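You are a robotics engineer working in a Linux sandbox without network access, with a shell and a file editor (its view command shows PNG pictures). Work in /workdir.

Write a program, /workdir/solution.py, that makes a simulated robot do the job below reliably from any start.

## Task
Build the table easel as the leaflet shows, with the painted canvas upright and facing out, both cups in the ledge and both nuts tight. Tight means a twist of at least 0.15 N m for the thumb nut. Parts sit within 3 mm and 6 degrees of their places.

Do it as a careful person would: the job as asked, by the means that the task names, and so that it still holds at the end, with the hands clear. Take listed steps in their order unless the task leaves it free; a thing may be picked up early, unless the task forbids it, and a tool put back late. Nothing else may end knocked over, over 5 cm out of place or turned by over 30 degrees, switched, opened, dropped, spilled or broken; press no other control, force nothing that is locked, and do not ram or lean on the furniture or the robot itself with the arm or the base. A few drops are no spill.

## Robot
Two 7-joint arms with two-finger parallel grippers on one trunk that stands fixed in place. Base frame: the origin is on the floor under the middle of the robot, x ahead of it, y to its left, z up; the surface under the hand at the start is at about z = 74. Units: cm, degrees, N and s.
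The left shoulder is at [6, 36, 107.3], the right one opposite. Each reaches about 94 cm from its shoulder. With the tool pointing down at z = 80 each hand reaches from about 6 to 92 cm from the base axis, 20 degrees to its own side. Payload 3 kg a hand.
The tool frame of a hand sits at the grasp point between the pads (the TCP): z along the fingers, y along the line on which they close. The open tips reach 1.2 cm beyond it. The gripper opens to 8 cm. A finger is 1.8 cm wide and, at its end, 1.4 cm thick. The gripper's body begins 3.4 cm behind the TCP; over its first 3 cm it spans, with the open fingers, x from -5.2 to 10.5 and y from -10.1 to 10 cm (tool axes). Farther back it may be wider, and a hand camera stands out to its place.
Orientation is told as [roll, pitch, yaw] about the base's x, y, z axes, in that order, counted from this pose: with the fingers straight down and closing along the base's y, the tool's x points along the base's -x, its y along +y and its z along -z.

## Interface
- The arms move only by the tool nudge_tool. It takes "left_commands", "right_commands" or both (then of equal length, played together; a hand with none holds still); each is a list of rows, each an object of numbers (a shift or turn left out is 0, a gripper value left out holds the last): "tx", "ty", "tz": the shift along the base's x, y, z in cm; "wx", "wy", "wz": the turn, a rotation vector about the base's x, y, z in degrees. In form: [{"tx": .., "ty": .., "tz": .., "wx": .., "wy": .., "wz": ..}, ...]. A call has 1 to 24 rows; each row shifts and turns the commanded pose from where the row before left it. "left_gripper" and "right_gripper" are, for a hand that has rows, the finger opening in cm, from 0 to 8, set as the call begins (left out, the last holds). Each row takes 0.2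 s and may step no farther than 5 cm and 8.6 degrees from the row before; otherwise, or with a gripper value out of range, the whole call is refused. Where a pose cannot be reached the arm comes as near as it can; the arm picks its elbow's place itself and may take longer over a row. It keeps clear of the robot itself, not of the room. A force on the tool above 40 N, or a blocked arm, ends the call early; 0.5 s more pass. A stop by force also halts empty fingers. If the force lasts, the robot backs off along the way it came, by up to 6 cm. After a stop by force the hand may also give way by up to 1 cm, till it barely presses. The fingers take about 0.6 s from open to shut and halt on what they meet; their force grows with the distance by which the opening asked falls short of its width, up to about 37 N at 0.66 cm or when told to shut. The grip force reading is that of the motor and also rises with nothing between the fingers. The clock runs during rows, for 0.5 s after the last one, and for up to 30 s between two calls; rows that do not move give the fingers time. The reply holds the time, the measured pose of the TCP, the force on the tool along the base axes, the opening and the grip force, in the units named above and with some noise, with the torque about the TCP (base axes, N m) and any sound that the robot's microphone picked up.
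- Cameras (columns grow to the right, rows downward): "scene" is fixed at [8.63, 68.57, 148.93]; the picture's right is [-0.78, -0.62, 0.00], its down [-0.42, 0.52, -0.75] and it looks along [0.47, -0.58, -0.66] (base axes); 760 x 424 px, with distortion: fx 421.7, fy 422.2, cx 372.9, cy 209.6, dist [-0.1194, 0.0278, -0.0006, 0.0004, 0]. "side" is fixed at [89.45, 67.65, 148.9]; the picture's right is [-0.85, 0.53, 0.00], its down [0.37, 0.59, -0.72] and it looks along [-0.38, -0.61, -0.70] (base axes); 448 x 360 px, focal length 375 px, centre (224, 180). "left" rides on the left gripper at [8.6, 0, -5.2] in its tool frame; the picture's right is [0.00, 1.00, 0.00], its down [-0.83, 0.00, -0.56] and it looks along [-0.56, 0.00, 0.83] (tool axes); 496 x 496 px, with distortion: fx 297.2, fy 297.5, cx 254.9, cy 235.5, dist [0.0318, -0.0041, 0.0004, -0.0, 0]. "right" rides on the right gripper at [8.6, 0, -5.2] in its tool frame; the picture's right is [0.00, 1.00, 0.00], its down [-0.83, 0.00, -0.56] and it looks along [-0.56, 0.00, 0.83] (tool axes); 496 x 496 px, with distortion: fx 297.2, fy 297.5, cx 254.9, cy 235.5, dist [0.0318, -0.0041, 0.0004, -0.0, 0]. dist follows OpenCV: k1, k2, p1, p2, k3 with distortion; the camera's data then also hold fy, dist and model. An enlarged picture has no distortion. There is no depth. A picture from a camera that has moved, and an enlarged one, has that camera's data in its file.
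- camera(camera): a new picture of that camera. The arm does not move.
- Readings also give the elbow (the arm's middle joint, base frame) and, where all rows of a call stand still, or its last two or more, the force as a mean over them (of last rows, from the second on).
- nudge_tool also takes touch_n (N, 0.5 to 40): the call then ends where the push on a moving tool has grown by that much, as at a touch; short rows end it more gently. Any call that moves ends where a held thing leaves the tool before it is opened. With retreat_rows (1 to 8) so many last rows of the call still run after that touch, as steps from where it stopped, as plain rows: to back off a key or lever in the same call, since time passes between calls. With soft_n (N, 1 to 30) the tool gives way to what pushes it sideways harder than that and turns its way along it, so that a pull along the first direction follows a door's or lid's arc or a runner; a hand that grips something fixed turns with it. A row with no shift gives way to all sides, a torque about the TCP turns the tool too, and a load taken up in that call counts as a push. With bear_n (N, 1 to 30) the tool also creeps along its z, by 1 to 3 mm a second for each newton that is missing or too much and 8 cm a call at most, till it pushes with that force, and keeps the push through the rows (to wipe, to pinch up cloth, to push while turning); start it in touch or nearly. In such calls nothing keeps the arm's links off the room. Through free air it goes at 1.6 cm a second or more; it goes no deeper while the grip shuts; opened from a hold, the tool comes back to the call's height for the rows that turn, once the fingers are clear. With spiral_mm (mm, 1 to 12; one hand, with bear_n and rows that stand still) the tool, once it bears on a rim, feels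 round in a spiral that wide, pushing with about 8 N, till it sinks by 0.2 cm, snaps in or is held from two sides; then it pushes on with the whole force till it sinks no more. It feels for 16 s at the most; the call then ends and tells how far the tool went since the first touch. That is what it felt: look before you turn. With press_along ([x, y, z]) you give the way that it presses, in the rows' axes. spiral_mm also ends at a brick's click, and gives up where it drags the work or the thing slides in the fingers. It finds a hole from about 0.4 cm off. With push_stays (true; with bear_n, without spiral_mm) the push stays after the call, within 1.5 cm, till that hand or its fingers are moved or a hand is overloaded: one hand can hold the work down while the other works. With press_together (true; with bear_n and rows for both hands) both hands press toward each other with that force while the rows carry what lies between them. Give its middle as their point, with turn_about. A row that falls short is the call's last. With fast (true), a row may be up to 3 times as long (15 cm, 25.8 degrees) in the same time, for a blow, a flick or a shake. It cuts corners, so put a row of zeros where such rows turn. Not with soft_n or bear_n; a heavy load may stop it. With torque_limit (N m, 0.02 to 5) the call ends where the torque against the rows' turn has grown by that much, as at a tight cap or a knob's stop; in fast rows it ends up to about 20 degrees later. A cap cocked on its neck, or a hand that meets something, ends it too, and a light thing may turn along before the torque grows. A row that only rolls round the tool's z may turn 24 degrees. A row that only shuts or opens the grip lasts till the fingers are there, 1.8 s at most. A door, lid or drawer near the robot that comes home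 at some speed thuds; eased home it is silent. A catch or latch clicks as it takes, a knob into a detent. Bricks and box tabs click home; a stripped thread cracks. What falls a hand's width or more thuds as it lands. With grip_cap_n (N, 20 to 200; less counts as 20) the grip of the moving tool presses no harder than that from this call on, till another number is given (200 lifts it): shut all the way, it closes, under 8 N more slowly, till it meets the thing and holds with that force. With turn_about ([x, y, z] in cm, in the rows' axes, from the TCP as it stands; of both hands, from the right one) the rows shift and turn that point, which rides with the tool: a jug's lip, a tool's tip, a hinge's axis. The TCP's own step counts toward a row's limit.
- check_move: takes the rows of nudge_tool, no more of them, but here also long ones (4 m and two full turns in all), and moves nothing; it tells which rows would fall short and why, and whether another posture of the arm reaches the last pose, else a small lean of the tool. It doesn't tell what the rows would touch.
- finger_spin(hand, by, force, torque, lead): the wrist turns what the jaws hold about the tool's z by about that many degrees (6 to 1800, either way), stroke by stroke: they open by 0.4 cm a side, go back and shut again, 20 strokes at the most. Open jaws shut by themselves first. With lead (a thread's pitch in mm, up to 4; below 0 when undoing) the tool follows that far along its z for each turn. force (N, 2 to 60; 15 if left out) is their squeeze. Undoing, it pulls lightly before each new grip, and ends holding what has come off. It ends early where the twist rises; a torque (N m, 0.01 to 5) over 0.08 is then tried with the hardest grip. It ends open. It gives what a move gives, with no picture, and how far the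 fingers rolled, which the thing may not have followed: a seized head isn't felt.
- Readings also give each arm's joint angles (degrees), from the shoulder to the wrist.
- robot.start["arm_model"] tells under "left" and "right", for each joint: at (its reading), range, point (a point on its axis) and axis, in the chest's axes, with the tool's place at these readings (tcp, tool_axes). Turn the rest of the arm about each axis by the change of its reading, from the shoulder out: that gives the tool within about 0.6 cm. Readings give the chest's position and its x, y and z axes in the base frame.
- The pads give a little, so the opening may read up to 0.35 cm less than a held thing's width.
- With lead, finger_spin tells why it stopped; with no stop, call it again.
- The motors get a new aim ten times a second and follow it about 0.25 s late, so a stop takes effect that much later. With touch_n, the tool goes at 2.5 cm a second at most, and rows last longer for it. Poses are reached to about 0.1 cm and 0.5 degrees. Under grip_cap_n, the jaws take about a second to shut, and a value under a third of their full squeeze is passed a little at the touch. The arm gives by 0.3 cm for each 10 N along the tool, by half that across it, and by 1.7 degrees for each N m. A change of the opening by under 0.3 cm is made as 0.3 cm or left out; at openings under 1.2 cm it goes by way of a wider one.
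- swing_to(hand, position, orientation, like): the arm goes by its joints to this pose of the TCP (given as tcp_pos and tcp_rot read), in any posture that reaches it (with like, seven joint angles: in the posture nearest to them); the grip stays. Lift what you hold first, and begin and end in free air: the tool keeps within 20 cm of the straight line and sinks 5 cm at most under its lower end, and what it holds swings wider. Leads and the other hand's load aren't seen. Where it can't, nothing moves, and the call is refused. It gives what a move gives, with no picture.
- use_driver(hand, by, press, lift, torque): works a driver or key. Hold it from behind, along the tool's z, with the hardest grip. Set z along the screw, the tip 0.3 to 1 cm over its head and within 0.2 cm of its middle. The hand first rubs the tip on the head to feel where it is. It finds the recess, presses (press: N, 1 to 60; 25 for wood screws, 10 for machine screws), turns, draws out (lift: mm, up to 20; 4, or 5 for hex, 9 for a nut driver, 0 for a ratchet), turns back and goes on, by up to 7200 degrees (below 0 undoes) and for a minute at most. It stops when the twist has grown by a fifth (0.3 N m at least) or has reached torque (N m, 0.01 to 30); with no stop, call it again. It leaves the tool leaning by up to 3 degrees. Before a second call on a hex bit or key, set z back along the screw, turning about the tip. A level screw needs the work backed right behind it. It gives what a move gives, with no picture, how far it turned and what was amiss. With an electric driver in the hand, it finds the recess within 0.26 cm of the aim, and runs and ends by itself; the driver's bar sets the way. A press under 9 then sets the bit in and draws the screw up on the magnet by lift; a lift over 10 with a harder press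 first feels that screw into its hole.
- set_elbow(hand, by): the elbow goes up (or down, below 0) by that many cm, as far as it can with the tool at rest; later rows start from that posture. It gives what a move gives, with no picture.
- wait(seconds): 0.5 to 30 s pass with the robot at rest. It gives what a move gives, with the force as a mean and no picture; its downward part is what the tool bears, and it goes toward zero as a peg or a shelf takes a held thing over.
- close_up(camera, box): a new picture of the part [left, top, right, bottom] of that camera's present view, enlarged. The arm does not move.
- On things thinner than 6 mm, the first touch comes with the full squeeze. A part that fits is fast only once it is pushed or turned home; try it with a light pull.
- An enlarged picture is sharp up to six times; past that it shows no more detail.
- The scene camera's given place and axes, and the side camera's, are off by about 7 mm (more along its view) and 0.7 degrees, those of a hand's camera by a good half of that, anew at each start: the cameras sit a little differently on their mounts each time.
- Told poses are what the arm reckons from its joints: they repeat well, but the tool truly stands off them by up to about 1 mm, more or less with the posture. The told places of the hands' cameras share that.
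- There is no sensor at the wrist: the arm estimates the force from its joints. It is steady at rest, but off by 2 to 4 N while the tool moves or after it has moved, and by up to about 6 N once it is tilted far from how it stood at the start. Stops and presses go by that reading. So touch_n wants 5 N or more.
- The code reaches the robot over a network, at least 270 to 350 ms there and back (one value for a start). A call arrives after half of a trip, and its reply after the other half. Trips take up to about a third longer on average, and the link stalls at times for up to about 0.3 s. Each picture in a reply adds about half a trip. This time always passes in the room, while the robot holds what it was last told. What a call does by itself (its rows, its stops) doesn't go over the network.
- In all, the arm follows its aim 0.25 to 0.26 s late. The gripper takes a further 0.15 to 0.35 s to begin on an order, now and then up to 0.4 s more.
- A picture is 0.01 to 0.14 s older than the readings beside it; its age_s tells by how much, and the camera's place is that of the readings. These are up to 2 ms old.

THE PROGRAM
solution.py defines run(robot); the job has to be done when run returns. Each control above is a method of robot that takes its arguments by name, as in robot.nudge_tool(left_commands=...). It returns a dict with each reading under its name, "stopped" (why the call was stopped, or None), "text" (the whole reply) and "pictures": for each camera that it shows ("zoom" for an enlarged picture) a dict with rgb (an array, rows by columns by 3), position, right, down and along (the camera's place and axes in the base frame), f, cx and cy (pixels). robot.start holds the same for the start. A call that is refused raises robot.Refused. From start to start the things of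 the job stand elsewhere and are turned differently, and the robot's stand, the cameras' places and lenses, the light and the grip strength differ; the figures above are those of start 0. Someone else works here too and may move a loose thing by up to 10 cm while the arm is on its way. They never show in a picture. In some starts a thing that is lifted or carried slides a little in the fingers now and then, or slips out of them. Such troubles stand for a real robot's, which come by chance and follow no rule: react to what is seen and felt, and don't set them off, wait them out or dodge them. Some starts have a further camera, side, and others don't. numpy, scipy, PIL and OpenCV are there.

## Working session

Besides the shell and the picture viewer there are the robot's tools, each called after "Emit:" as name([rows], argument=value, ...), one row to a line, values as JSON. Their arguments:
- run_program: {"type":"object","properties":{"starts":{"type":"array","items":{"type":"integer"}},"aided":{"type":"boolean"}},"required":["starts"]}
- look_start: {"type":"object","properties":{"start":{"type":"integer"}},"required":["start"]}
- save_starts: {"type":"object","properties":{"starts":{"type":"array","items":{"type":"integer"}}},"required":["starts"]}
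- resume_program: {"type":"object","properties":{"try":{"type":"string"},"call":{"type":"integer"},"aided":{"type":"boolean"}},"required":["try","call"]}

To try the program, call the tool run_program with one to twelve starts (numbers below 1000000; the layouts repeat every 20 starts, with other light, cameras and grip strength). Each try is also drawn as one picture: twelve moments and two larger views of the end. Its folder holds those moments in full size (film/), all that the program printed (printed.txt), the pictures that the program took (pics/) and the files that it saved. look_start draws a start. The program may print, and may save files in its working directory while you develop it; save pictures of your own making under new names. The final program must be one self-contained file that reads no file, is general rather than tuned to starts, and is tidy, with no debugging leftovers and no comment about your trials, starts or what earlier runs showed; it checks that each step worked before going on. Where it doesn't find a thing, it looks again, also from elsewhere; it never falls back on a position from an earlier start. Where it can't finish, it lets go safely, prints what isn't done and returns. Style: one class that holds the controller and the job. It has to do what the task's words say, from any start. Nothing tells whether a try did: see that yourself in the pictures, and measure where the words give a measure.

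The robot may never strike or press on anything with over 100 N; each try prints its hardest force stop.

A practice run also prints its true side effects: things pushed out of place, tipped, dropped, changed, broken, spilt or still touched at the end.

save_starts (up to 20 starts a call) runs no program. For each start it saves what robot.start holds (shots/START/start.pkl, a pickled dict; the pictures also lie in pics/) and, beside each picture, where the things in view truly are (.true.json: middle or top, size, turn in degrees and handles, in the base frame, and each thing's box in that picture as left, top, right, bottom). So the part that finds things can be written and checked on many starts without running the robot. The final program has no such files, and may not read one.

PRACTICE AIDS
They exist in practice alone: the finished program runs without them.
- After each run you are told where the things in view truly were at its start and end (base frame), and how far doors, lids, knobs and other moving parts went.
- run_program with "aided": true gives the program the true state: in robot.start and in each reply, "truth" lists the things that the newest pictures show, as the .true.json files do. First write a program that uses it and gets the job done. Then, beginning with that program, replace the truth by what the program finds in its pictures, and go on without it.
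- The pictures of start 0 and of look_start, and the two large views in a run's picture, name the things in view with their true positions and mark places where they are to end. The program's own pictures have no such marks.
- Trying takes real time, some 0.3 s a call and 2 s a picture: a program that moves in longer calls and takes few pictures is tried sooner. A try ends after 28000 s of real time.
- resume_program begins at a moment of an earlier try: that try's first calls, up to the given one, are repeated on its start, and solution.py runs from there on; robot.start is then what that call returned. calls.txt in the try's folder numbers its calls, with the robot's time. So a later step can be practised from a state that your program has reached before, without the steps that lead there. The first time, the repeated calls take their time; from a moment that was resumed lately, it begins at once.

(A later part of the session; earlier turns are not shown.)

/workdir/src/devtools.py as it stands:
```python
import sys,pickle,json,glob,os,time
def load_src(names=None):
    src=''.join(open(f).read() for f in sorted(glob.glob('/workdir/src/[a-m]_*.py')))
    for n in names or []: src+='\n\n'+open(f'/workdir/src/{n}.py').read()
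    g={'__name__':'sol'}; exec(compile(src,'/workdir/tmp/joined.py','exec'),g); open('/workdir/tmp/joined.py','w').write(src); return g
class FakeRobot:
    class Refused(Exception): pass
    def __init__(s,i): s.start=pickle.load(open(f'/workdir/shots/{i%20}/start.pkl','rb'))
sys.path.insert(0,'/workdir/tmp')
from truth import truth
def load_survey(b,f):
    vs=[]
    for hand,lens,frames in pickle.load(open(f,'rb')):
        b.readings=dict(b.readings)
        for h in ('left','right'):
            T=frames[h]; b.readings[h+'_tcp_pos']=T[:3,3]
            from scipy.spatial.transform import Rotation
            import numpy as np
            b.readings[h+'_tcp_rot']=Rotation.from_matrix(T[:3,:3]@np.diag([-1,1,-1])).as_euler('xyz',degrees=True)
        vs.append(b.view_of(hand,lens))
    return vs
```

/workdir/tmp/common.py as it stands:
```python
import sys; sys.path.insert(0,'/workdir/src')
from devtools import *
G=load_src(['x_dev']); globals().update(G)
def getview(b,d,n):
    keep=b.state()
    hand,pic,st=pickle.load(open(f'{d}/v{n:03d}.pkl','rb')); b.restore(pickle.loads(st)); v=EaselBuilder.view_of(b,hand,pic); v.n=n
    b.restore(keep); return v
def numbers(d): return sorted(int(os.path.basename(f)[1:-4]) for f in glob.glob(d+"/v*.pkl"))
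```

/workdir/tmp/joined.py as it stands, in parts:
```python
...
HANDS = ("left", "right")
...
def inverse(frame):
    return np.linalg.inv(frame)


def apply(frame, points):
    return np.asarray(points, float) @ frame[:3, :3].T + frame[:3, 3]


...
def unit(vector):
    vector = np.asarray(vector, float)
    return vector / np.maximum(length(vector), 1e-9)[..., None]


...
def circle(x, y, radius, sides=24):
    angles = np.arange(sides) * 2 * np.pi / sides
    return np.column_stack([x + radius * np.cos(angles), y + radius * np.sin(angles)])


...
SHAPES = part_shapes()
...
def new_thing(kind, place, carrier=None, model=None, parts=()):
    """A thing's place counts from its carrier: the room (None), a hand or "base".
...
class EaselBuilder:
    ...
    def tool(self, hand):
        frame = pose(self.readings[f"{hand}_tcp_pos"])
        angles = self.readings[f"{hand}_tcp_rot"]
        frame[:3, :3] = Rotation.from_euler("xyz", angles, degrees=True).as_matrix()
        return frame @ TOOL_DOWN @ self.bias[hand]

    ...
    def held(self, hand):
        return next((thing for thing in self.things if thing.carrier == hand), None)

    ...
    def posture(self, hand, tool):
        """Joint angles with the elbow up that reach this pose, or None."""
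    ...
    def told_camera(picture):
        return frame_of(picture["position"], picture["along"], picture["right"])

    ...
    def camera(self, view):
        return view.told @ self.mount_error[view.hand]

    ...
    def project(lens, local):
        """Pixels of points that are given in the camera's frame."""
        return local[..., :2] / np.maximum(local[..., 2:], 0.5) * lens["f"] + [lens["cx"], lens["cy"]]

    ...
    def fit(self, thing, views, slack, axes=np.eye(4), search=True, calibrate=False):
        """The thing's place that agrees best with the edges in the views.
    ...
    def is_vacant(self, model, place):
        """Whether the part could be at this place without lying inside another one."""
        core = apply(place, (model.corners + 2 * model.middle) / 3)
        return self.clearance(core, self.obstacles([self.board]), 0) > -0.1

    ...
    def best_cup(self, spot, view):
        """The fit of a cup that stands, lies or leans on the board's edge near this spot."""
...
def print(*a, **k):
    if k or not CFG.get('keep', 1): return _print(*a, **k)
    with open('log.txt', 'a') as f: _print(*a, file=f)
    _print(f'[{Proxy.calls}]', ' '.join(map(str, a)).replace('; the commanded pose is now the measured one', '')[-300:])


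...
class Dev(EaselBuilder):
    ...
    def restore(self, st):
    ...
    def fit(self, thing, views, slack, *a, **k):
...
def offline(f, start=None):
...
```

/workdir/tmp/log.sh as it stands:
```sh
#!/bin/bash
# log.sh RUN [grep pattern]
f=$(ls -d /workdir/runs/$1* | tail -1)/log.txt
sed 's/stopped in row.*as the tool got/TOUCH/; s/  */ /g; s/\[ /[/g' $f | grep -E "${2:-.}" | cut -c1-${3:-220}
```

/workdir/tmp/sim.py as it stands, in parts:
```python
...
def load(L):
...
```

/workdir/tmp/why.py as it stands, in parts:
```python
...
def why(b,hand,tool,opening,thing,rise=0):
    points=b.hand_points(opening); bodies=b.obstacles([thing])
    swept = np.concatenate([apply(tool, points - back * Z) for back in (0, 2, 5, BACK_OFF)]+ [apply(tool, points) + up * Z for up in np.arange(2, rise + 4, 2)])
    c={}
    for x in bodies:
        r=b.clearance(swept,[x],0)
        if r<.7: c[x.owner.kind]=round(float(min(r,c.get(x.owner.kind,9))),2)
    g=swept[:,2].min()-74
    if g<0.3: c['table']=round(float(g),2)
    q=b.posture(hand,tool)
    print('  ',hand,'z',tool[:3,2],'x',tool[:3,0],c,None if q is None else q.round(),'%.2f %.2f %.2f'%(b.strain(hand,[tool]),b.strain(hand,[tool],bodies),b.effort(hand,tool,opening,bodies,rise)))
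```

View /workdir/tmp/a.png

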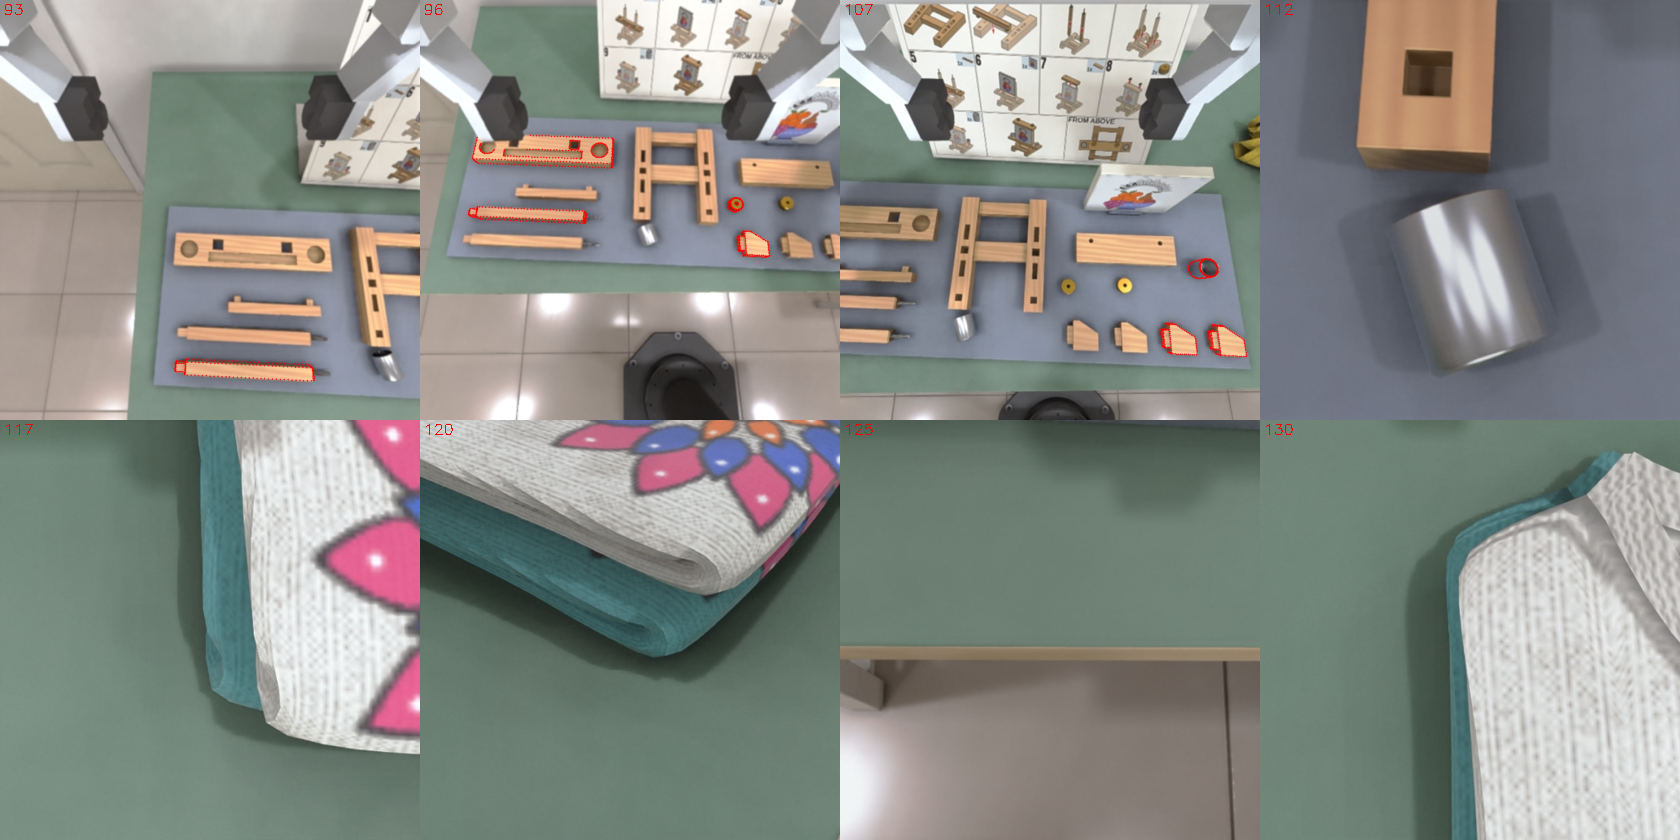

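```bash
cd /workdir && export OMP_NUM_THREADS=1; cat > tmp/q.py <<'EOF'
from common import *
d='/workdir/runs/035_start148'
b=offline(f'{d}/v112.pkl')
v=getview(b,d,112)
for k in range(4):
    f=b.best_cup(np.array([49.4,17.8,74.9]),v)
    print(f.support,f.found,apply(f.place,SHAPES['cup'].middle),f.place[:3,2])
im=cv2.resize(v.lens['rgb'][:,:,::-1],None,fx=1.5,fy=1.5)
for u in f.marks[-1].pixels: cv2.circle(im, tuple(np.rint((u + .5) * 1.5 - .5).astype(int).tolist()), 1, (0,0,255), -1)
cv2.imwrite('tmp/a.png',im[::-1,::-1])
EOF
python3 tmp/q.py
```

```text
0.48251619109558785 36.601944315543825 [47.95 17.69 76.4 ] [-0.95 -0.32 -0.  ]
0.4856119206920297 46.549013651944065 [47.95 17.69 76.4 ] [-0.94 -0.33 -0.  ]
0.46647952591507896 44.715051041640955 [47.95 17.69 76.41] [-0.95 -0.32  0.  ]
0.46651170203794445 44.71813532915267 [47.95 17.69 76.41] [-0.95 -0.32 -0.  ]
```

View /workdir/tmp/a.png

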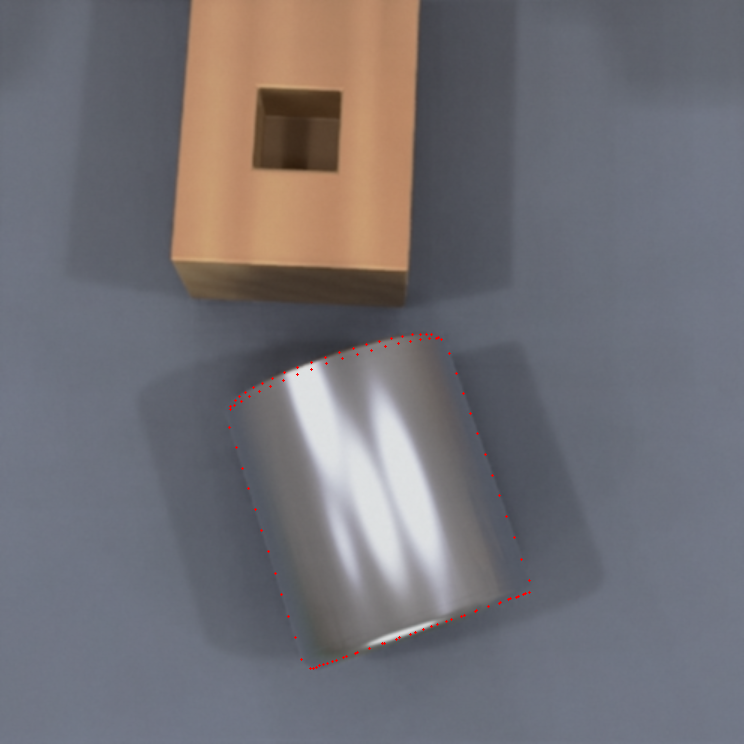

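```bash
cd /workdir && export OMP_NUM_THREADS=1; cat > tmp/q.py <<'EOF'
from common import *
import sys
out=[]
dirs=sorted(glob.glob('/workdir/runs/03[1-5]_*'))[int(sys.argv[1])::2]
for d in dirs:
    ns=numbers(d)
    if not ns: continue
    b=offline(f'{d}/v{ns[0]:03d}.pkl')
    for n in ns:
        hand,pic,st=pickle.load(open(f'{d}/v{n:03d}.pkl','rb'))
        cam=b.told_camera(pic)
        p=apply(cam,22*unit([0,-0.14,1]))
        if min(abs(p[2]-75.8),abs(p[2]-76.7))>0.12: continue
        st=pickle.loads(st)
        rot=st['readings'][hand+'_tcp_rot']
        b.restore(st)
        t=b.tool(hand)
        if abs(np.degrees(np.arccos(-t[2,2]))-18)>1: continue
        if not b.board or b.held(hand): continue
        v=getview(b,d,n)
        spot=p-1.8*Z
        f=b.best_cup(spot,v)
        out.append((d,n,f.support,f.found,f.place,pic['rgb'],f.marks[-1].pixels if f.found else []))
pickle.dump(out,open(f'/workdir/tmp/gl{sys.argv[1]}.pkl','wb'))
print(len(out))
EOF
(python3 tmp/q.py 0 & python3 tmp/q.py 1; wait)
```

```text
26
41
```

```bash
cd /workdir && export OMP_NUM_THREADS=1; cat > tmp/q2.py <<'EOF'
from common import *
out=pickle.load(open('tmp/gl0.pkl','rb'))+pickle.load(open('tmp/gl1.pkl','rb'))
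out.sort(key=lambda o:o[2])
ims=[]
for d,n,s,fo,pl,rgb,px in out:
    im=np.ascontiguousarray(rgb[:,:,::-1])
    for u in px: cv2.circle(im,tuple(np.rint(u).astype(int).tolist()),2,(0,0,255),-1)
    im=cv2.resize(np.ascontiguousarray(im[::-1,::-1]),(150,150),interpolation=cv2.INTER_AREA)
    cv2.putText(im,f'{d[-3:]}:{n} {s:.2f}',(2,12),0,.45,(0,255,255)); ims.append(im)
c=11
while len(ims)%c: ims.append(ims[0]*0)
cv2.imwrite('tmp/a.png',np.vstack([np.hstack(ims[i:i+c]) for i in range(0,len(ims),c)]))
EOF
python3 tmp/q2.py
```

```text
(no output)
```

View /workdir/tmp/a.png

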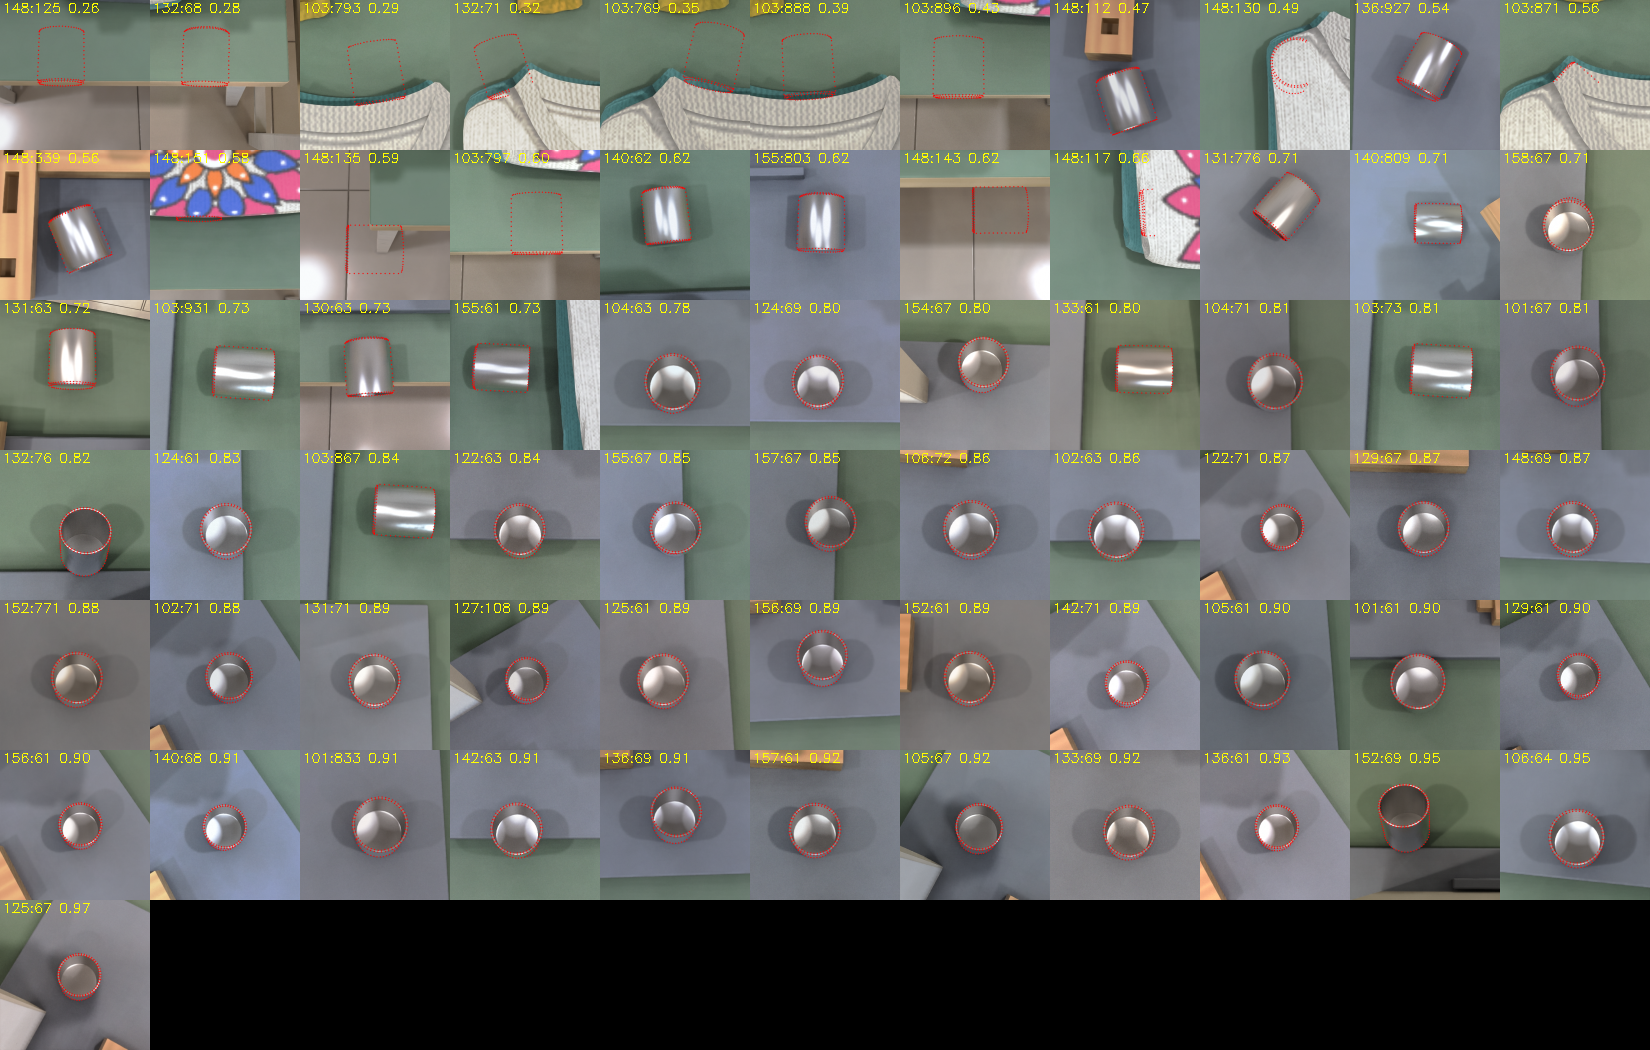

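```bash
cd /workdir && export OMP_NUM_THREADS=1; cat > tmp/q2.py <<'EOF'
from common import *
out=pickle.load(open('tmp/gl0.pkl','rb'))+pickle.load(open('tmp/gl1.pkl','rb'))
out.sort(key=lambda o:o[2])
last=None
def feat(b,place,view):
    cam=b.camera(view)
    mid=apply(inverse(cam)@place,SHAPES['cup'].middle)
    pts=[mid+(x,y,0) for r in (0.3,0.6,0.9,1.2) for x,y in circle(0,0,r)]
    px=b.project(view.lens,np.array(pts)).clip(0,495).astype(int)
    c,r=px.T
    br=view.brightness[r,c]
    col=(view.green|view.warm)[r,c].mean()
    return col,np.percentile(br,95)/np.percentile(br,15)
for d,n,s,fo,pl,rgb,px in out:
    b=offline(f'{d}/v{n:03d}.pkl'); v=getview(b,d,n)
    line=f'{d[-3:]}:{n} {s:.2f} n={fo:.0f} '+'%.2f %.2f'%feat(b,pl,v)+' vac %d'%b.is_vacant(SHAPES['cup'],pl)
    ns=numbers(d); m=ns[ns.index(n)+1]
    v2=getview(b,d,m)
    f=b.fit(new_thing('cup',pl),[v,v2],[.3,.3,.4,3,3,3])
    print(line,'| 2nd %.2f'%f.support,np.array(f.supports),'%.2f %.2f'%feat(b,f.place,v2))
EOF
python3 tmp/q2.py
```

```text
148:125 0.26 n=26 1.00 1.02 vac 1 | 2nd 0.22 [0.22 0.  ] 1.00 1.00
132:68 0.28 n=28 1.00 1.04 vac 1 | 2nd 0.46 [0.46 0.  ] 0.00 1.00
103:793 0.29 n=22 1.00 1.10 vac 1 | 2nd 0.30 [0.3 0. ] 0.00 1.00
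132:71 0.32 n=20 1.00 1.36 vac 1 | 2nd 0.32 [0.32 0.  ] 0.00 1.00
103:769 0.35 n=36 1.00 1.09 vac 1 | 2nd 0.30 [0.31 0.28] 0.80 1.63
103:888 0.39 n=39 1.00 1.08 vac 1 | 2nd 0.29 [0.29 0.  ] 1.00 1.00
103:896 0.43 n=41 1.00 1.06 vac 1 | 2nd 0.37 [0.37 0.  ] 1.00 1.00
148:112 0.47 n=45 0.00 1.95 vac 1 | 2nd 0.49 [0.49 0.  ] 1.00 1.03
148:130 0.49 n=39 0.00 1.14 vac 1 | 2nd 0.46 [0.46 0.  ] 1.00 1.00
136:927 0.54 n=55 0.00 2.08 vac 1 | 2nd 0.58 [0.54 0.61] 0.00 2.26
103:871 0.56 n=16 0.00 1.21 vac 0 | 2nd 0.46 [0.46 0.  ] 1.00 1.38
148:339 0.56 n=43 0.02 1.94 vac 1 | 2nd 0.58 [0.55 0.6 ] 0.00 2.06
148:151 0.58 n=25 0.15 1.94 vac 0 | 2nd 0.43 [1.   0.23] 0.17 1.68
148:135 0.59 n=45 0.01 1.16 vac 1 | 2nd 0.29 [0.52 0.16] 0.00 1.06
103:797 0.60 n=57 1.00 1.10 vac 1 | 2nd 0.60 [0.6 0. ] 1.00 1.00
140:62 0.62 n=59 0.00 1.74 vac 1 | 2nd 0.54 [0.48 0.58] 0.03 1.81
155:803 0.62 n=59 0.00 1.98 vac 1 | 2nd 0.57 [0.58 0.55] 0.00 1.79
148:143 0.62 n=47 0.18 1.05 vac 1 | 2nd 0.39 [0.7  0.13] 0.00 1.04
148:117 0.66 n=46 0.16 1.52 vac 0 | 2nd 0.36 [0.56 0.25] 0.15 2.22
131:776 0.71 n=68 0.00 1.85 vac 1 | 2nd 0.58 [0.68 0.5 ] 0.00 4.05
140:809 0.71 n=51 0.00 1.88 vac 1 | 2nd 0.66 [0.68 0.65] 0.00 1.88
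158:67 0.71 n=78 0.00 2.22 vac 1 | 2nd 0.67 [0.72 0.62] 0.17 1.36
131:63 0.72 n=72 0.00 1.76 vac 1 | 2nd 0.68 [0.66 0.71] 0.00 1.74
103:931 0.73 n=51 0.00 1.78 vac 1 | 2nd 0.73 [0.71 0.74] 0.00 4.65
130:63 0.73 n=70 0.00 1.55 vac 1 | 2nd 0.77 [0.72 0.8 ] 0.00 3.39
155:61 0.73 n=54 0.00 2.07 vac 1 | 2nd 0.68 [0.77 0.62] 0.00 6.37
104:63 0.78 n=87 0.00 2.74 vac 1 | 2nd 0.88 [0.83 0.91] 0.00 1.47
124:69 0.80 n=87 0.00 2.33 vac 1 | 2nd 0.87 [0.8  0.93] 0.03 1.42
154:67 0.80 n=91 0.00 2.18 vac 1 | 2nd 0.82 [0.75 0.88] 0.00 1.51
133:61 0.80 n=56 0.00 1.99 vac 1 | 2nd 0.77 [0.74 0.79] 0.00 5.26
104:71 0.81 n=78 0.00 2.84 vac 1 | 2nd 0.86 [0.76 0.95] 0.10 1.56
103:73 0.81 n=57 0.00 1.84 vac 1 | 2nd 0.76 [0.77 0.76] 0.00 4.65
101:67 0.81 n=93 0.00 2.74 vac 1 | 2nd 0.85 [0.86 0.84] 0.09 1.92
132:76 0.82 n=108 0.01 1.43 vac 1 | 2nd 0.90 [0.85 0.95] 0.29 1.38
124:61 0.83 n=93 0.00 2.29 vac 1 | 2nd 0.90 [0.86 0.93] 0.16 1.82
103:867 0.84 n=64 0.00 1.92 vac 1 | 2nd 0.85 [0.85 0.  ] 0.00 1.00
122:63 0.84 n=95 0.00 2.55 vac 1 | 2nd 0.88 [0.84 0.91] 0.32 1.36
155:67 0.85 n=90 0.00 2.52 vac 1 | 2nd 0.87 [0.87 0.88] 0.15 1.58
157:67 0.85 n=95 0.00 2.86 vac 1 | 2nd 0.86 [0.85 0.87] 0.08 1.81
106:72 0.86 n=96 0.00 2.73 vac 1 | 2nd 0.84 [0.85 0.83] 0.00 1.41
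102:63 0.86 n=96 0.00 2.60 vac 1 | 2nd 0.89 [0.83 0.93] 0.23 1.42
122:71 0.87 n=97 0.00 2.65 vac 1 | 2nd 0.76 [0.54 0.94] 0.00 1.67
129:67 0.87 n=98 0.00 2.61 vac 1 | 2nd 0.92 [0.86 0.96] 0.00 1.39
148:69 0.87 n=98 0.00 2.63 vac 1 | 2nd 0.91 [0.9  0.93] 0.09 1.49
152:771 0.88 n=98 0.00 2.50 vac 1 | 2nd 0.91 [0.89 0.93] 0.00 1.50
102:71 0.88 n=99 0.00 2.63 vac 1 | 2nd 0.88 [0.85 0.92] 0.00 1.37
131:71 0.89 n=100 0.00 2.25 vac 1 | 2nd 0.93 [0.89 0.96] 0.00 1.46
127:108 0.89 n=100 0.00 2.35 vac 1 | 2nd 0.92 [0.88 0.96] 0.00 1.38
125:61 0.89 n=98 0.00 2.52 vac 1 | 2nd 0.91 [0.89 0.94] 0.00 1.68
156:69 0.89 n=102 0.00 2.10 vac 1 | 2nd 0.91 [0.9  0.91] 0.00 1.60
152:61 0.89 n=100 0.00 2.58 vac 1 | 2nd 0.94 [0.92 0.96] 0.00 1.47
142:71 0.89 n=98 0.00 2.29 vac 1 | 2nd 0.86 [0.82 0.89] 0.00 1.37
105:61 0.90 n=99 0.00 2.79 vac 1 | 2nd 0.91 [0.89 0.92] 0.00 1.46
101:61 0.90 n=90 0.00 2.45 vac 1 | 2nd 0.89 [0.79 0.98] 0.40 1.41
129:61 0.90 n=101 0.00 2.75 vac 1 | 2nd 0.91 [0.88 0.93] 0.00 1.42
156:61 0.90 n=101 0.00 2.55 vac 1 | 2nd 0.89 [0.86 0.92] 0.00 1.42
140:68 0.91 n=100 0.00 2.31 vac 1 | 2nd 0.91 [0.85 0.96] 0.00 1.73
101:833 0.91 n=104 0.00 2.62 vac 1 | 2nd 0.92 [0.91 0.93] 0.00 1.45
142:63 0.91 n=100 0.00 2.56 vac 1 | 2nd 0.91 [0.89 0.92] 0.28 1.36
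136:69 0.91 n=104 0.00 2.30 vac 1 | 2nd 0.92 [0.91 0.93] 0.00 1.64
157:61 0.92 n=101 0.00 2.79 vac 1 | 2nd 0.94 [0.92 0.96] 0.00 1.76
105:67 0.92 n=105 0.00 1.55 vac 1 | 2nd 0.91 [0.92 0.91] 0.00 1.41
133:69 0.92 n=101 0.00 2.26 vac 1 | 2nd 0.92 [0.9  0.94] 0.00 1.50
136:61 0.93 n=104 0.00 2.46 vac 1 | 2nd 0.92 [0.91 0.93] 0.00 1.46
152:69 0.95 n=125 0.03 1.37 vac 1 | 2nd 0.89 [0.82 0.97] 0.19 1.73
106:64 0.95 n=106 0.00 2.69 vac 1 | 2nd 0.94 [0.93 0.94] 0.00 1.42
125:67 0.97 n=109 0.00 1.43 vac 1 | 2nd 0.95 [0.96 0.95] 0.00 1.40
```

```bash
cd /workdir && for d in runs/03[1-5]_*; do awk -v d=${d##*_} '/ take /{k=$3; t=$1} /== /{cp=$3} /nudge_tool.*left the tool|slipped out/{ s=$0; sub(/.* at /,"",s); r=$0; sub(/.*stopped in row /,"",r); sub(/ .*/,"",r); print d, t, $1, k, "row",r, s}' $d/log.txt; done | sed 's/  */ /g' | cut -c1-120; for d in runs/03[1-5]_*; do grep -h Trouble $d/log.txt | grep -v "left the tool" | sed "s/^/${d##*_} /"; done | sort | uniq -c | cut -c1-150
```

```text
start101 [497] [506] ledge row 5 [66.13 44.95 80.6 ] op 4.6
start101 [794] [807] cup row 3 [ 58.75 -24.06 84.43] op 0.0
start102 [239] [252] brace row 4 [ 52.2 -11.57 90.07] op 0.0
start104 [249] [258] upright row 5 [52. 42.96 80.54] op 0.0
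start104 [621] [631] nut row 5 [51.93 -5.46 80.4 ] op 0.0
start124 [553] [564] ledge row 5 [61.69 37.69 80.69] op 4.21
start125 [456] [465] ledge row 5 [56.94 50.9 80.46] op 4.58
start125 [681] [694] nut row 9 [ 41.08 2.2 101.23] op 0.0
start129 [193] [206] upright row 4 [41.39 47.14 82.5 ] op 0.0
start129 [553] [562] canvas row 4 [61.38 -1.94 92.7 ] op 0.0
start130 [473] [487] ledge row 11 [58.17 44.16 82.05] op 3.75
start131 [736] [749] cup row 13 [48.88 -3.99 79. ] op 0.0
start132 [640] [653] nut row 22 [ 47.42 4.41 103.24] op 0.0
start140 [270] [280] brace row 4 [ 42.98 -21.9 80.48] op 3.24
start140 [767] [779] cup row 19 [48.95 27.86 87.89] op 0.0
start148 [74] [84] cup row 5 [44.78 16.52 81.4 ] op 0.0
start148 [661] [678] brace row 22 [60.72 10.51 86.87] op 0.0
start152 [735] [745] cup row 5 [ 49.86 -15.86 81.68] op 0.0
start155 [155] [168] upright row 8 [46.01 29.74 88.78] op 0.0
start155 [762] [775] cup row 5 [ 58.9 -19.45 94.49] op 0.0
start156 [95] [104] nut row 4 [48.11 5.78 80.51] op 0.0
start156 [223] [235] upright row 3 [38.22 46.87 88.21] op 0.0
start156 [262] [274] upright row 3 [38.45 46.91 88.18] op 0.0
start156 [301] [310] upright row 5 [43.3 47.08 80.58] op 0.0
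start156 [396] [406] brace row 4 [ 42.08 -17.15 80.37] op 2.93
start156 [538] [552] brace row 8 [41.9 5.02 93.63] op 1.61
start159 [76] [89] nut row 4 [40.06 -0.39 81.94] op 0.0
start159 [802] [812] nut row 4 [40.27 2.59 80.42] op 0.0
      1 start101 Trouble: the fingers met something on their way round the cup.
      3 start102 Trouble: a part can't be moved to where it is needed.
      1 start102 Trouble: no brace was found.
      1 start102 Trouble: the brace is not where it was expected.
      2 start103 Trouble: no cup was found.
      1 start103 Trouble: the cup is not in its seat.
      1 start104 Trouble: the brace is not where it was expected.
      1 start104 Trouble: the upright is not where it was expected.
      2 start104 Trouble: there is no way to take the brace.
      6 start105 Trouble: a part can't be moved to where it is needed.
      1 start122 Trouble: the stretcher did not go in.
      1 start122 Trouble: the stretcher is not in its seat.
      5 start122 Trouble: there is no place to put the stretcher down.
      1 start124 Trouble: the brace is not in its seat.
      1 start124 Trouble: the stud is not where it was expected.
      6 start127 Trouble: the cup is not in its seat.
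      2 start127 Trouble: the stud is not where it was expected.
      1 start127 Trouble: the views of the base disagree.
      6 start129 Trouble: a part can't be moved to where it is needed.
      1 start129 Trouble: the nut is not where it was expected.
      1 start131 Trouble: the stretcher is not where it was expected.
      6 start132 Trouble: a part can't be moved to where it is needed.
      1 start136 Trouble: the brace is not where it was expected.
      1 start136 Trouble: the cup is not where it was expected.
      1 start136 Trouble: the right hand did not arrive (out of reach).
      1 start136 Trouble: the upright is not where it was expected.
      2 start140 Trouble: the right hand has no clear route.
      5 start148 Trouble: the brace is not where it was expected.
      1 start148 Trouble: the right hand has no clear route.
      1 start148 Trouble: the stretcher did not go in.
      1 start152 Trouble: the stretcher is not where it was expected.
      1 start155 Trouble: the upright is not where it was expected.
      1 start159 Trouble: the brace is not where it was expected.
      1 start159 Trouble: the right hand did not arrive (out of reach).
      1 start159 Trouble: the right hand has no clear route.
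```

```bash
cd /workdir && export OMP_NUM_THREADS=1; cat > tmp/q.py <<'EOF'
from common import *
for run,n in (('035_start148',568),('035_start159',229),('035_start159',301),('035_start140',816),('035_start140',887)):
    d='/workdir/runs/'+run
    m=max(k for k in numbers(d) if k<n)
    b=offline(f'{d}/v{m:03d}.pkl')
    print(run,n,m)
    for h in HANDS:
        print(' ',h,b.tool(h)[:3,3],b.tool(h)[:3,2],b.tool(h)[:3,0],np.array(b.readings[h+'_joint angles']),b.posture(h,b.tool(h)),b.held(h) and b.held(h).kind)
print(b.arms['right']['range'],b.arms['left']['range'])
EOF
python3 tmp/q.py; bash tmp/log.sh 035_start159 . 250 | awk '/^\[2[12][0-9]\]/,/^\[30[2-9]\]/' | awk '!/cannot follow/ || ++c%6==1' | head -40;  bash tmp/log.sh 035_start140 . 250 | awk '/^\[767\]/,/^\[9[0-9][0-9]\]/' | awk '!/cannot follow/ || ++c%6==1' | head -40; bash tmp/log.sh 034_start136 . 250 | grep -B4 "out of reach"
```

```text
035_start148 568 567
  left [ 58.35  57.96 111.95] [ 0. -0. -1.] [-0.94 -0.34 -0.  ] [-33.4   1.5  10.5 109.5   0.   69.   -3. ] [-22.8    1.65   0.   109.3    0.15  69.05  -3.01] None
  right [46.64 -0.18 80.48] [-0.01 -0.04 -1.  ] [ 0.05  1.   -0.04] [ -26.3   65.    70.4  120.7  -75.9   63.9 -180.9] [ 78.4   32.36 -34.57 125.5   31.55  32.97 113.  ] brace
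035_start159 229 228
  left [ 58.44  58.1  111.97] [-0.  0. -1.] [-0.94 -0.34  0.  ] [-10.2   1.6 -12.8 109.1   0.1  69.4  -3.1] [-22.77   2.     0.   108.76  -0.23  69.43  -2.61] None
  right [32.15 43.15 80.61] [ 0.01  0.34 -0.94] [-0.   -0.94 -0.34] [ 66.4  66.4   7.6  58.9  -0.2  36.5 -21.5] [ 68.3   65.89   4.51  59.33   3.72  36.31 -23.08] upright
035_start159 301 297
  left [ 58.01  57.93 111.95] [-0.  0. -1.] [-0.94 -0.34  0.  ] [ -8.9   1.1 -14.1 109.9   0.3  69.   -3.1] [-22.84   1.11   0.   109.92  -0.05  69.03  -2.94] None
  right [31.96 43.55 80.64] [ 0.    0.34 -0.94] [ 0.   -0.94 -0.34] [ 63.4  67.7  13.1  57.4  -7.4  37.1 -18.4] [ 68.43  66.71   4.69  57.84   3.86  36.78 -23.15] upright
035_start140 816 813
  left [42.89 29.12 90.37] [ 0.12 -0.22 -0.97] [-0.47  0.85 -0.25] [ 10.4 -13.    0.8 164.8  31.7  21.6 -78.6] [ 15.95 -12.81  -5.49 164.78  28.54  20.99 -76.52] None
  right [ 57.99 -58.03 111.97] [-0. -0. -1.] [-0.94  0.34  0.  ] [  3.2   1.2 -26.3 109.9   0.4  69.   -3.4] [-22.96   1.14  -0.01 109.86  -0.03  69.01  -3.16] None
035_start140 887 862
  left [ 57.95  58.01 111.88] [-0.  0. -1.] [-0.94 -0.34  0.  ] [-14.1   1.2  -8.8 109.9  -0.1  69.1  -2.8] [-22.86   1.12   0.   109.98  -0.34  69.04  -2.62] None
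  right [ 66.6   -6.93 112.34] [-0.31 -0.   -0.95] [-0.95 -0.    0.31] [ 24.9  38.4  -3.1  52.6   8.9 105.6  23.2] [ 22.03  37.95   2.17  53.43   5.97 104.98  24.42] None
[[-164.0, 164.0], [-99.0, 99.0], [-164.0, 164.0], [6.0, 174.0], [-164.0, 164.0], [-33.0, 179.0], [-209.0, 119.0]] [[-164.0, 164.0], [-99.0, 99.0], [-164.0, 164.0], [6.0, 174.0], [-164.0, 164.0], [-33.0, 179.0], [-209.0, 119.0]]
[214] inspect upright [0.05 -0.1 -0.03] [0. -0.1 0.3]
[214] == 2 cpu 78
[217] take upright right at [32. 43.1 76.5] z [0. 0.34 -0.94] x [-0. -0.94 -0.34]
[221] fit upright@None v221 sup [0.4] n=33 d [0.06 0.06 -0.11] [1.1 0.6 -0.5] sd [0.01 0.06 0.05]
[229] cannot follow right to [52. -4. 106.] top 113 right hand would fall short: row 4 (row 4: the arm would meet the other arm; short by 2.3 cm and 0.0 degrees; another posture of the arm reaches the last pose)
[235] cannot follow right to [52. -4. 106.] top 113 right hand would fall short: row 4 (row 4: the arm would meet the other arm; short by 2.3 cm and 0.0 degrees; another posture of the arm reaches the last pose)
[241] cannot follow right to [52. -4. 106.] top 113 right hand would fall short: row 3, 4, 5, 6, 7 (row 3: the arm would meet the other arm; short by 4.8 cm and 0.0 degrees; another posture of the arm reaches the last pose)
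[247] cannot follow right to [52. -4. 106.] top 109 right hand would fall short: row 4 (row 4: the arm is stretched; short by 2.4 cm and 0.0 degrees; another posture of the arm reaches the last pose)
[253] cannot follow right to [52. -4. 106.] top 133 right hand would fall short: row 4, 5, 6, 7, 8, 9, 10 (row 4: the arm is stretched; short by 5.6 cm and 0.0 degrees; another posture of the arm reaches the last pose)
Trouble: the right hand has no clear route.
[253] free_hands
[259] nudge_tool right {'touch_n': 5} -> TOUCH F [3.2, -1.1, 1.2] at [31.98 43.6 76.64] op 1.72
[286] fit upright@None v272 sup [0.82 0.6 0. ] n=124 d [-0.13 0.04 -0.01] [-0.2 2.1 -0.1] sd [0.03 0.04 0.04]
[286] fit brace@None v286 sup [0.68 0.85 0. ] n=152 d [0. -0.01 -0.01] [0.2 0.4 -0.4] sd [0.03 0.04 0.04]
[286] fit brace@None v286 sup [0.79 0.62 0. ] n=141 d [0.01 -0. -0.01] [0.2 0.4 -0.1] sd [0.03 0.04 0.04]
[286] fit brace@None v283 sup [0.93 0. 0. ] n=78 d [0.07 -0.05 -0.03] [-0. 0.4 0.1] sd [0.05 0.05 0.05]
[286] fit brace@None v286 sup [0.92 0.65 0. ] n=141 d [0.01 0.01 -0.01] [0.3 0.5 -0.3] sd [0.03 0.04 0.04]
[286] fit cup@None v286 sup [0.64 0.62 0. ] n=158 d [0.04 -0. -0.06] [-0.9 -0.6 0.1] sd [0.04 0.04 0.04]
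[286] take upright right at [32. 43.6 76.5] z [0. 0.35 -0.94] x [-0. -0.94 -0.35]
Trouble: the right hand did not arrive (out of reach).
[301] free_hands
[306] fit upright@right v306 sup [0.48] n=30 d [-0.04 -0.02 0.15] [-0.1 1.3 0.2] sd [0.02 0.01 0.03]
[767] take cup left at [42.5 33.4 76.5] z [-0.42 -0.52 -0.74] x [-0.47 -0.58 0.67]
[770] fit cup@None v770 sup [0.44] n=43 d [0.03 -0.09 -0.07] [-0.3 0.7 0.1] sd [0.01 0.01 0.02]
[779] nudge_tool left {} -> stopped in row 19 (left hand): the held thing left the tool; the commanded pose is now the measured one F [-1.1, 3.9, 3.7] at [48.95 27.86 87.89] op 0.0
Trouble: the left hand did not arrive (stopped in row 19 (left hand): the held thing left the tool; the commanded pose is now the measured one).
[779] free_hands
[815] take cup right at [45.1 25. 76.6] z [0.62 -0.37 -0.69] x [0.59 -0.35 0.73]
[816] cannot follow right to [40. 28. 82.] top 112 right hand would fall short: row 17, 18, 19, 20 (row 17: the arm would meet the other arm; short by 2.9 cm and 4.0 degrees; another posture of the arm reaches the last pose)
[822] cannot follow right to [40. 28. 82.] top 126 right hand would fall short: row 12, 13, 14, 15, 16, 17 (row 12: the arm would meet the other arm; short by 3.9 cm and 8.0 degrees; another posture of the arm reaches the last pose)
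[828] cannot follow right to [40. 28. 82.] top 114 right hand would fall short: row 19, 20, 21, 22 (row 19: the arm would meet the other arm; short by 2.7 cm and 0.0 degrees; another posture of the arm reaches the last pose)
[834] cannot follow right to [40. 28. 82.] top 112 right hand would fall short: row 18, 19, 20, 21 (row 18: the arm would meet the other arm; short by 2.9 cm and 4.0 degrees; another posture of the arm reaches the last pose)
[840] cannot follow right to [40. 28. 82.] top 126 right hand would fall short: row 13, 14, 15, 16, 17, 18 (row 13: the arm would meet the other arm; short by 3.9 cm and 8.0 degrees; another posture of the arm reaches the last pose)
Trouble: the right hand has no clear route.
[840] free_hands
[862] fit cup@None v848 sup [0.52 0.58 0. ] n=77 d [-0.06 -0.09 0.02] [-0.2 -0.4 0.8] sd [0.04 0.04 0.05]
[862] take cup right at [45.1 25. 76.6] z [0.62 -0.37 -0.69] x [0.59 -0.35 0.73]
[868] cannot follow right to [40. 28. 82.] top 122 right hand would fall short: row 2, 3, 12, 13, 14, 15, 16, 17 (row 2: the arm is stretched; short by 5.1 cm and 0.0 degrees; another posture of the arm reaches the last pose)
[874] cannot follow right to [40. 28. 82.] top 112 right hand would fall short: row 18, 19, 20, 21 (row 18: the arm would meet the other arm; short by 1.0 cm and 0.0 degrees; another posture of the arm reaches the last pose)
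[880] cannot follow right to [40. 28. 82.] top 134 right hand would fall short: row 1, 2, 3, 4, 5, 6, 7, 8, 9, 10, 11, 12, 13, 14, 15, 17, 18, 19 (row 1: the arm is stretched; short by 1.6 cm and 0.0 degrees; another posture of the arm reaches the la
[886] cannot follow right to [40. 28. 82.] top 118 right hand would fall short: row 13, 14, 15, 16, 17 (row 13: the arm would meet the other arm; short by 2.8 cm and 11.0 degrees; another posture of the arm reaches the last pose)
Trouble: the right hand has no clear route.
[887] free_hands
[911] take cup right at [45.1 25. 76.6] z [0.62 -0.37 -0.69] x [0.59 -0.35 0.73]
[305] fit brace@left v305 sup [0.4] n=36 d [0.18 0.09 -0.13] [-0.1 -0.3 -0.1] sd [0.02 0.01 0.01]
[308] take brace right at [51.2 -5. 108.9] z [-0.3 0.76 -0.58] x [0.93 0.11 -0.34]
[312] fit brace@left v312 sup [0.18] n=7 d [-0. -0.05 -0.04] [-0.1 0. 0.4] sd [0.13 0.01 0.16]
[324] fit brace@right v324 sup [0.3] n=13 d [0.03 0.01 -0.04] [0. 0.7 -0.1] sd [0.01 0.02 0.01]
Trouble: the right hand did not arrive (out of reach).
```

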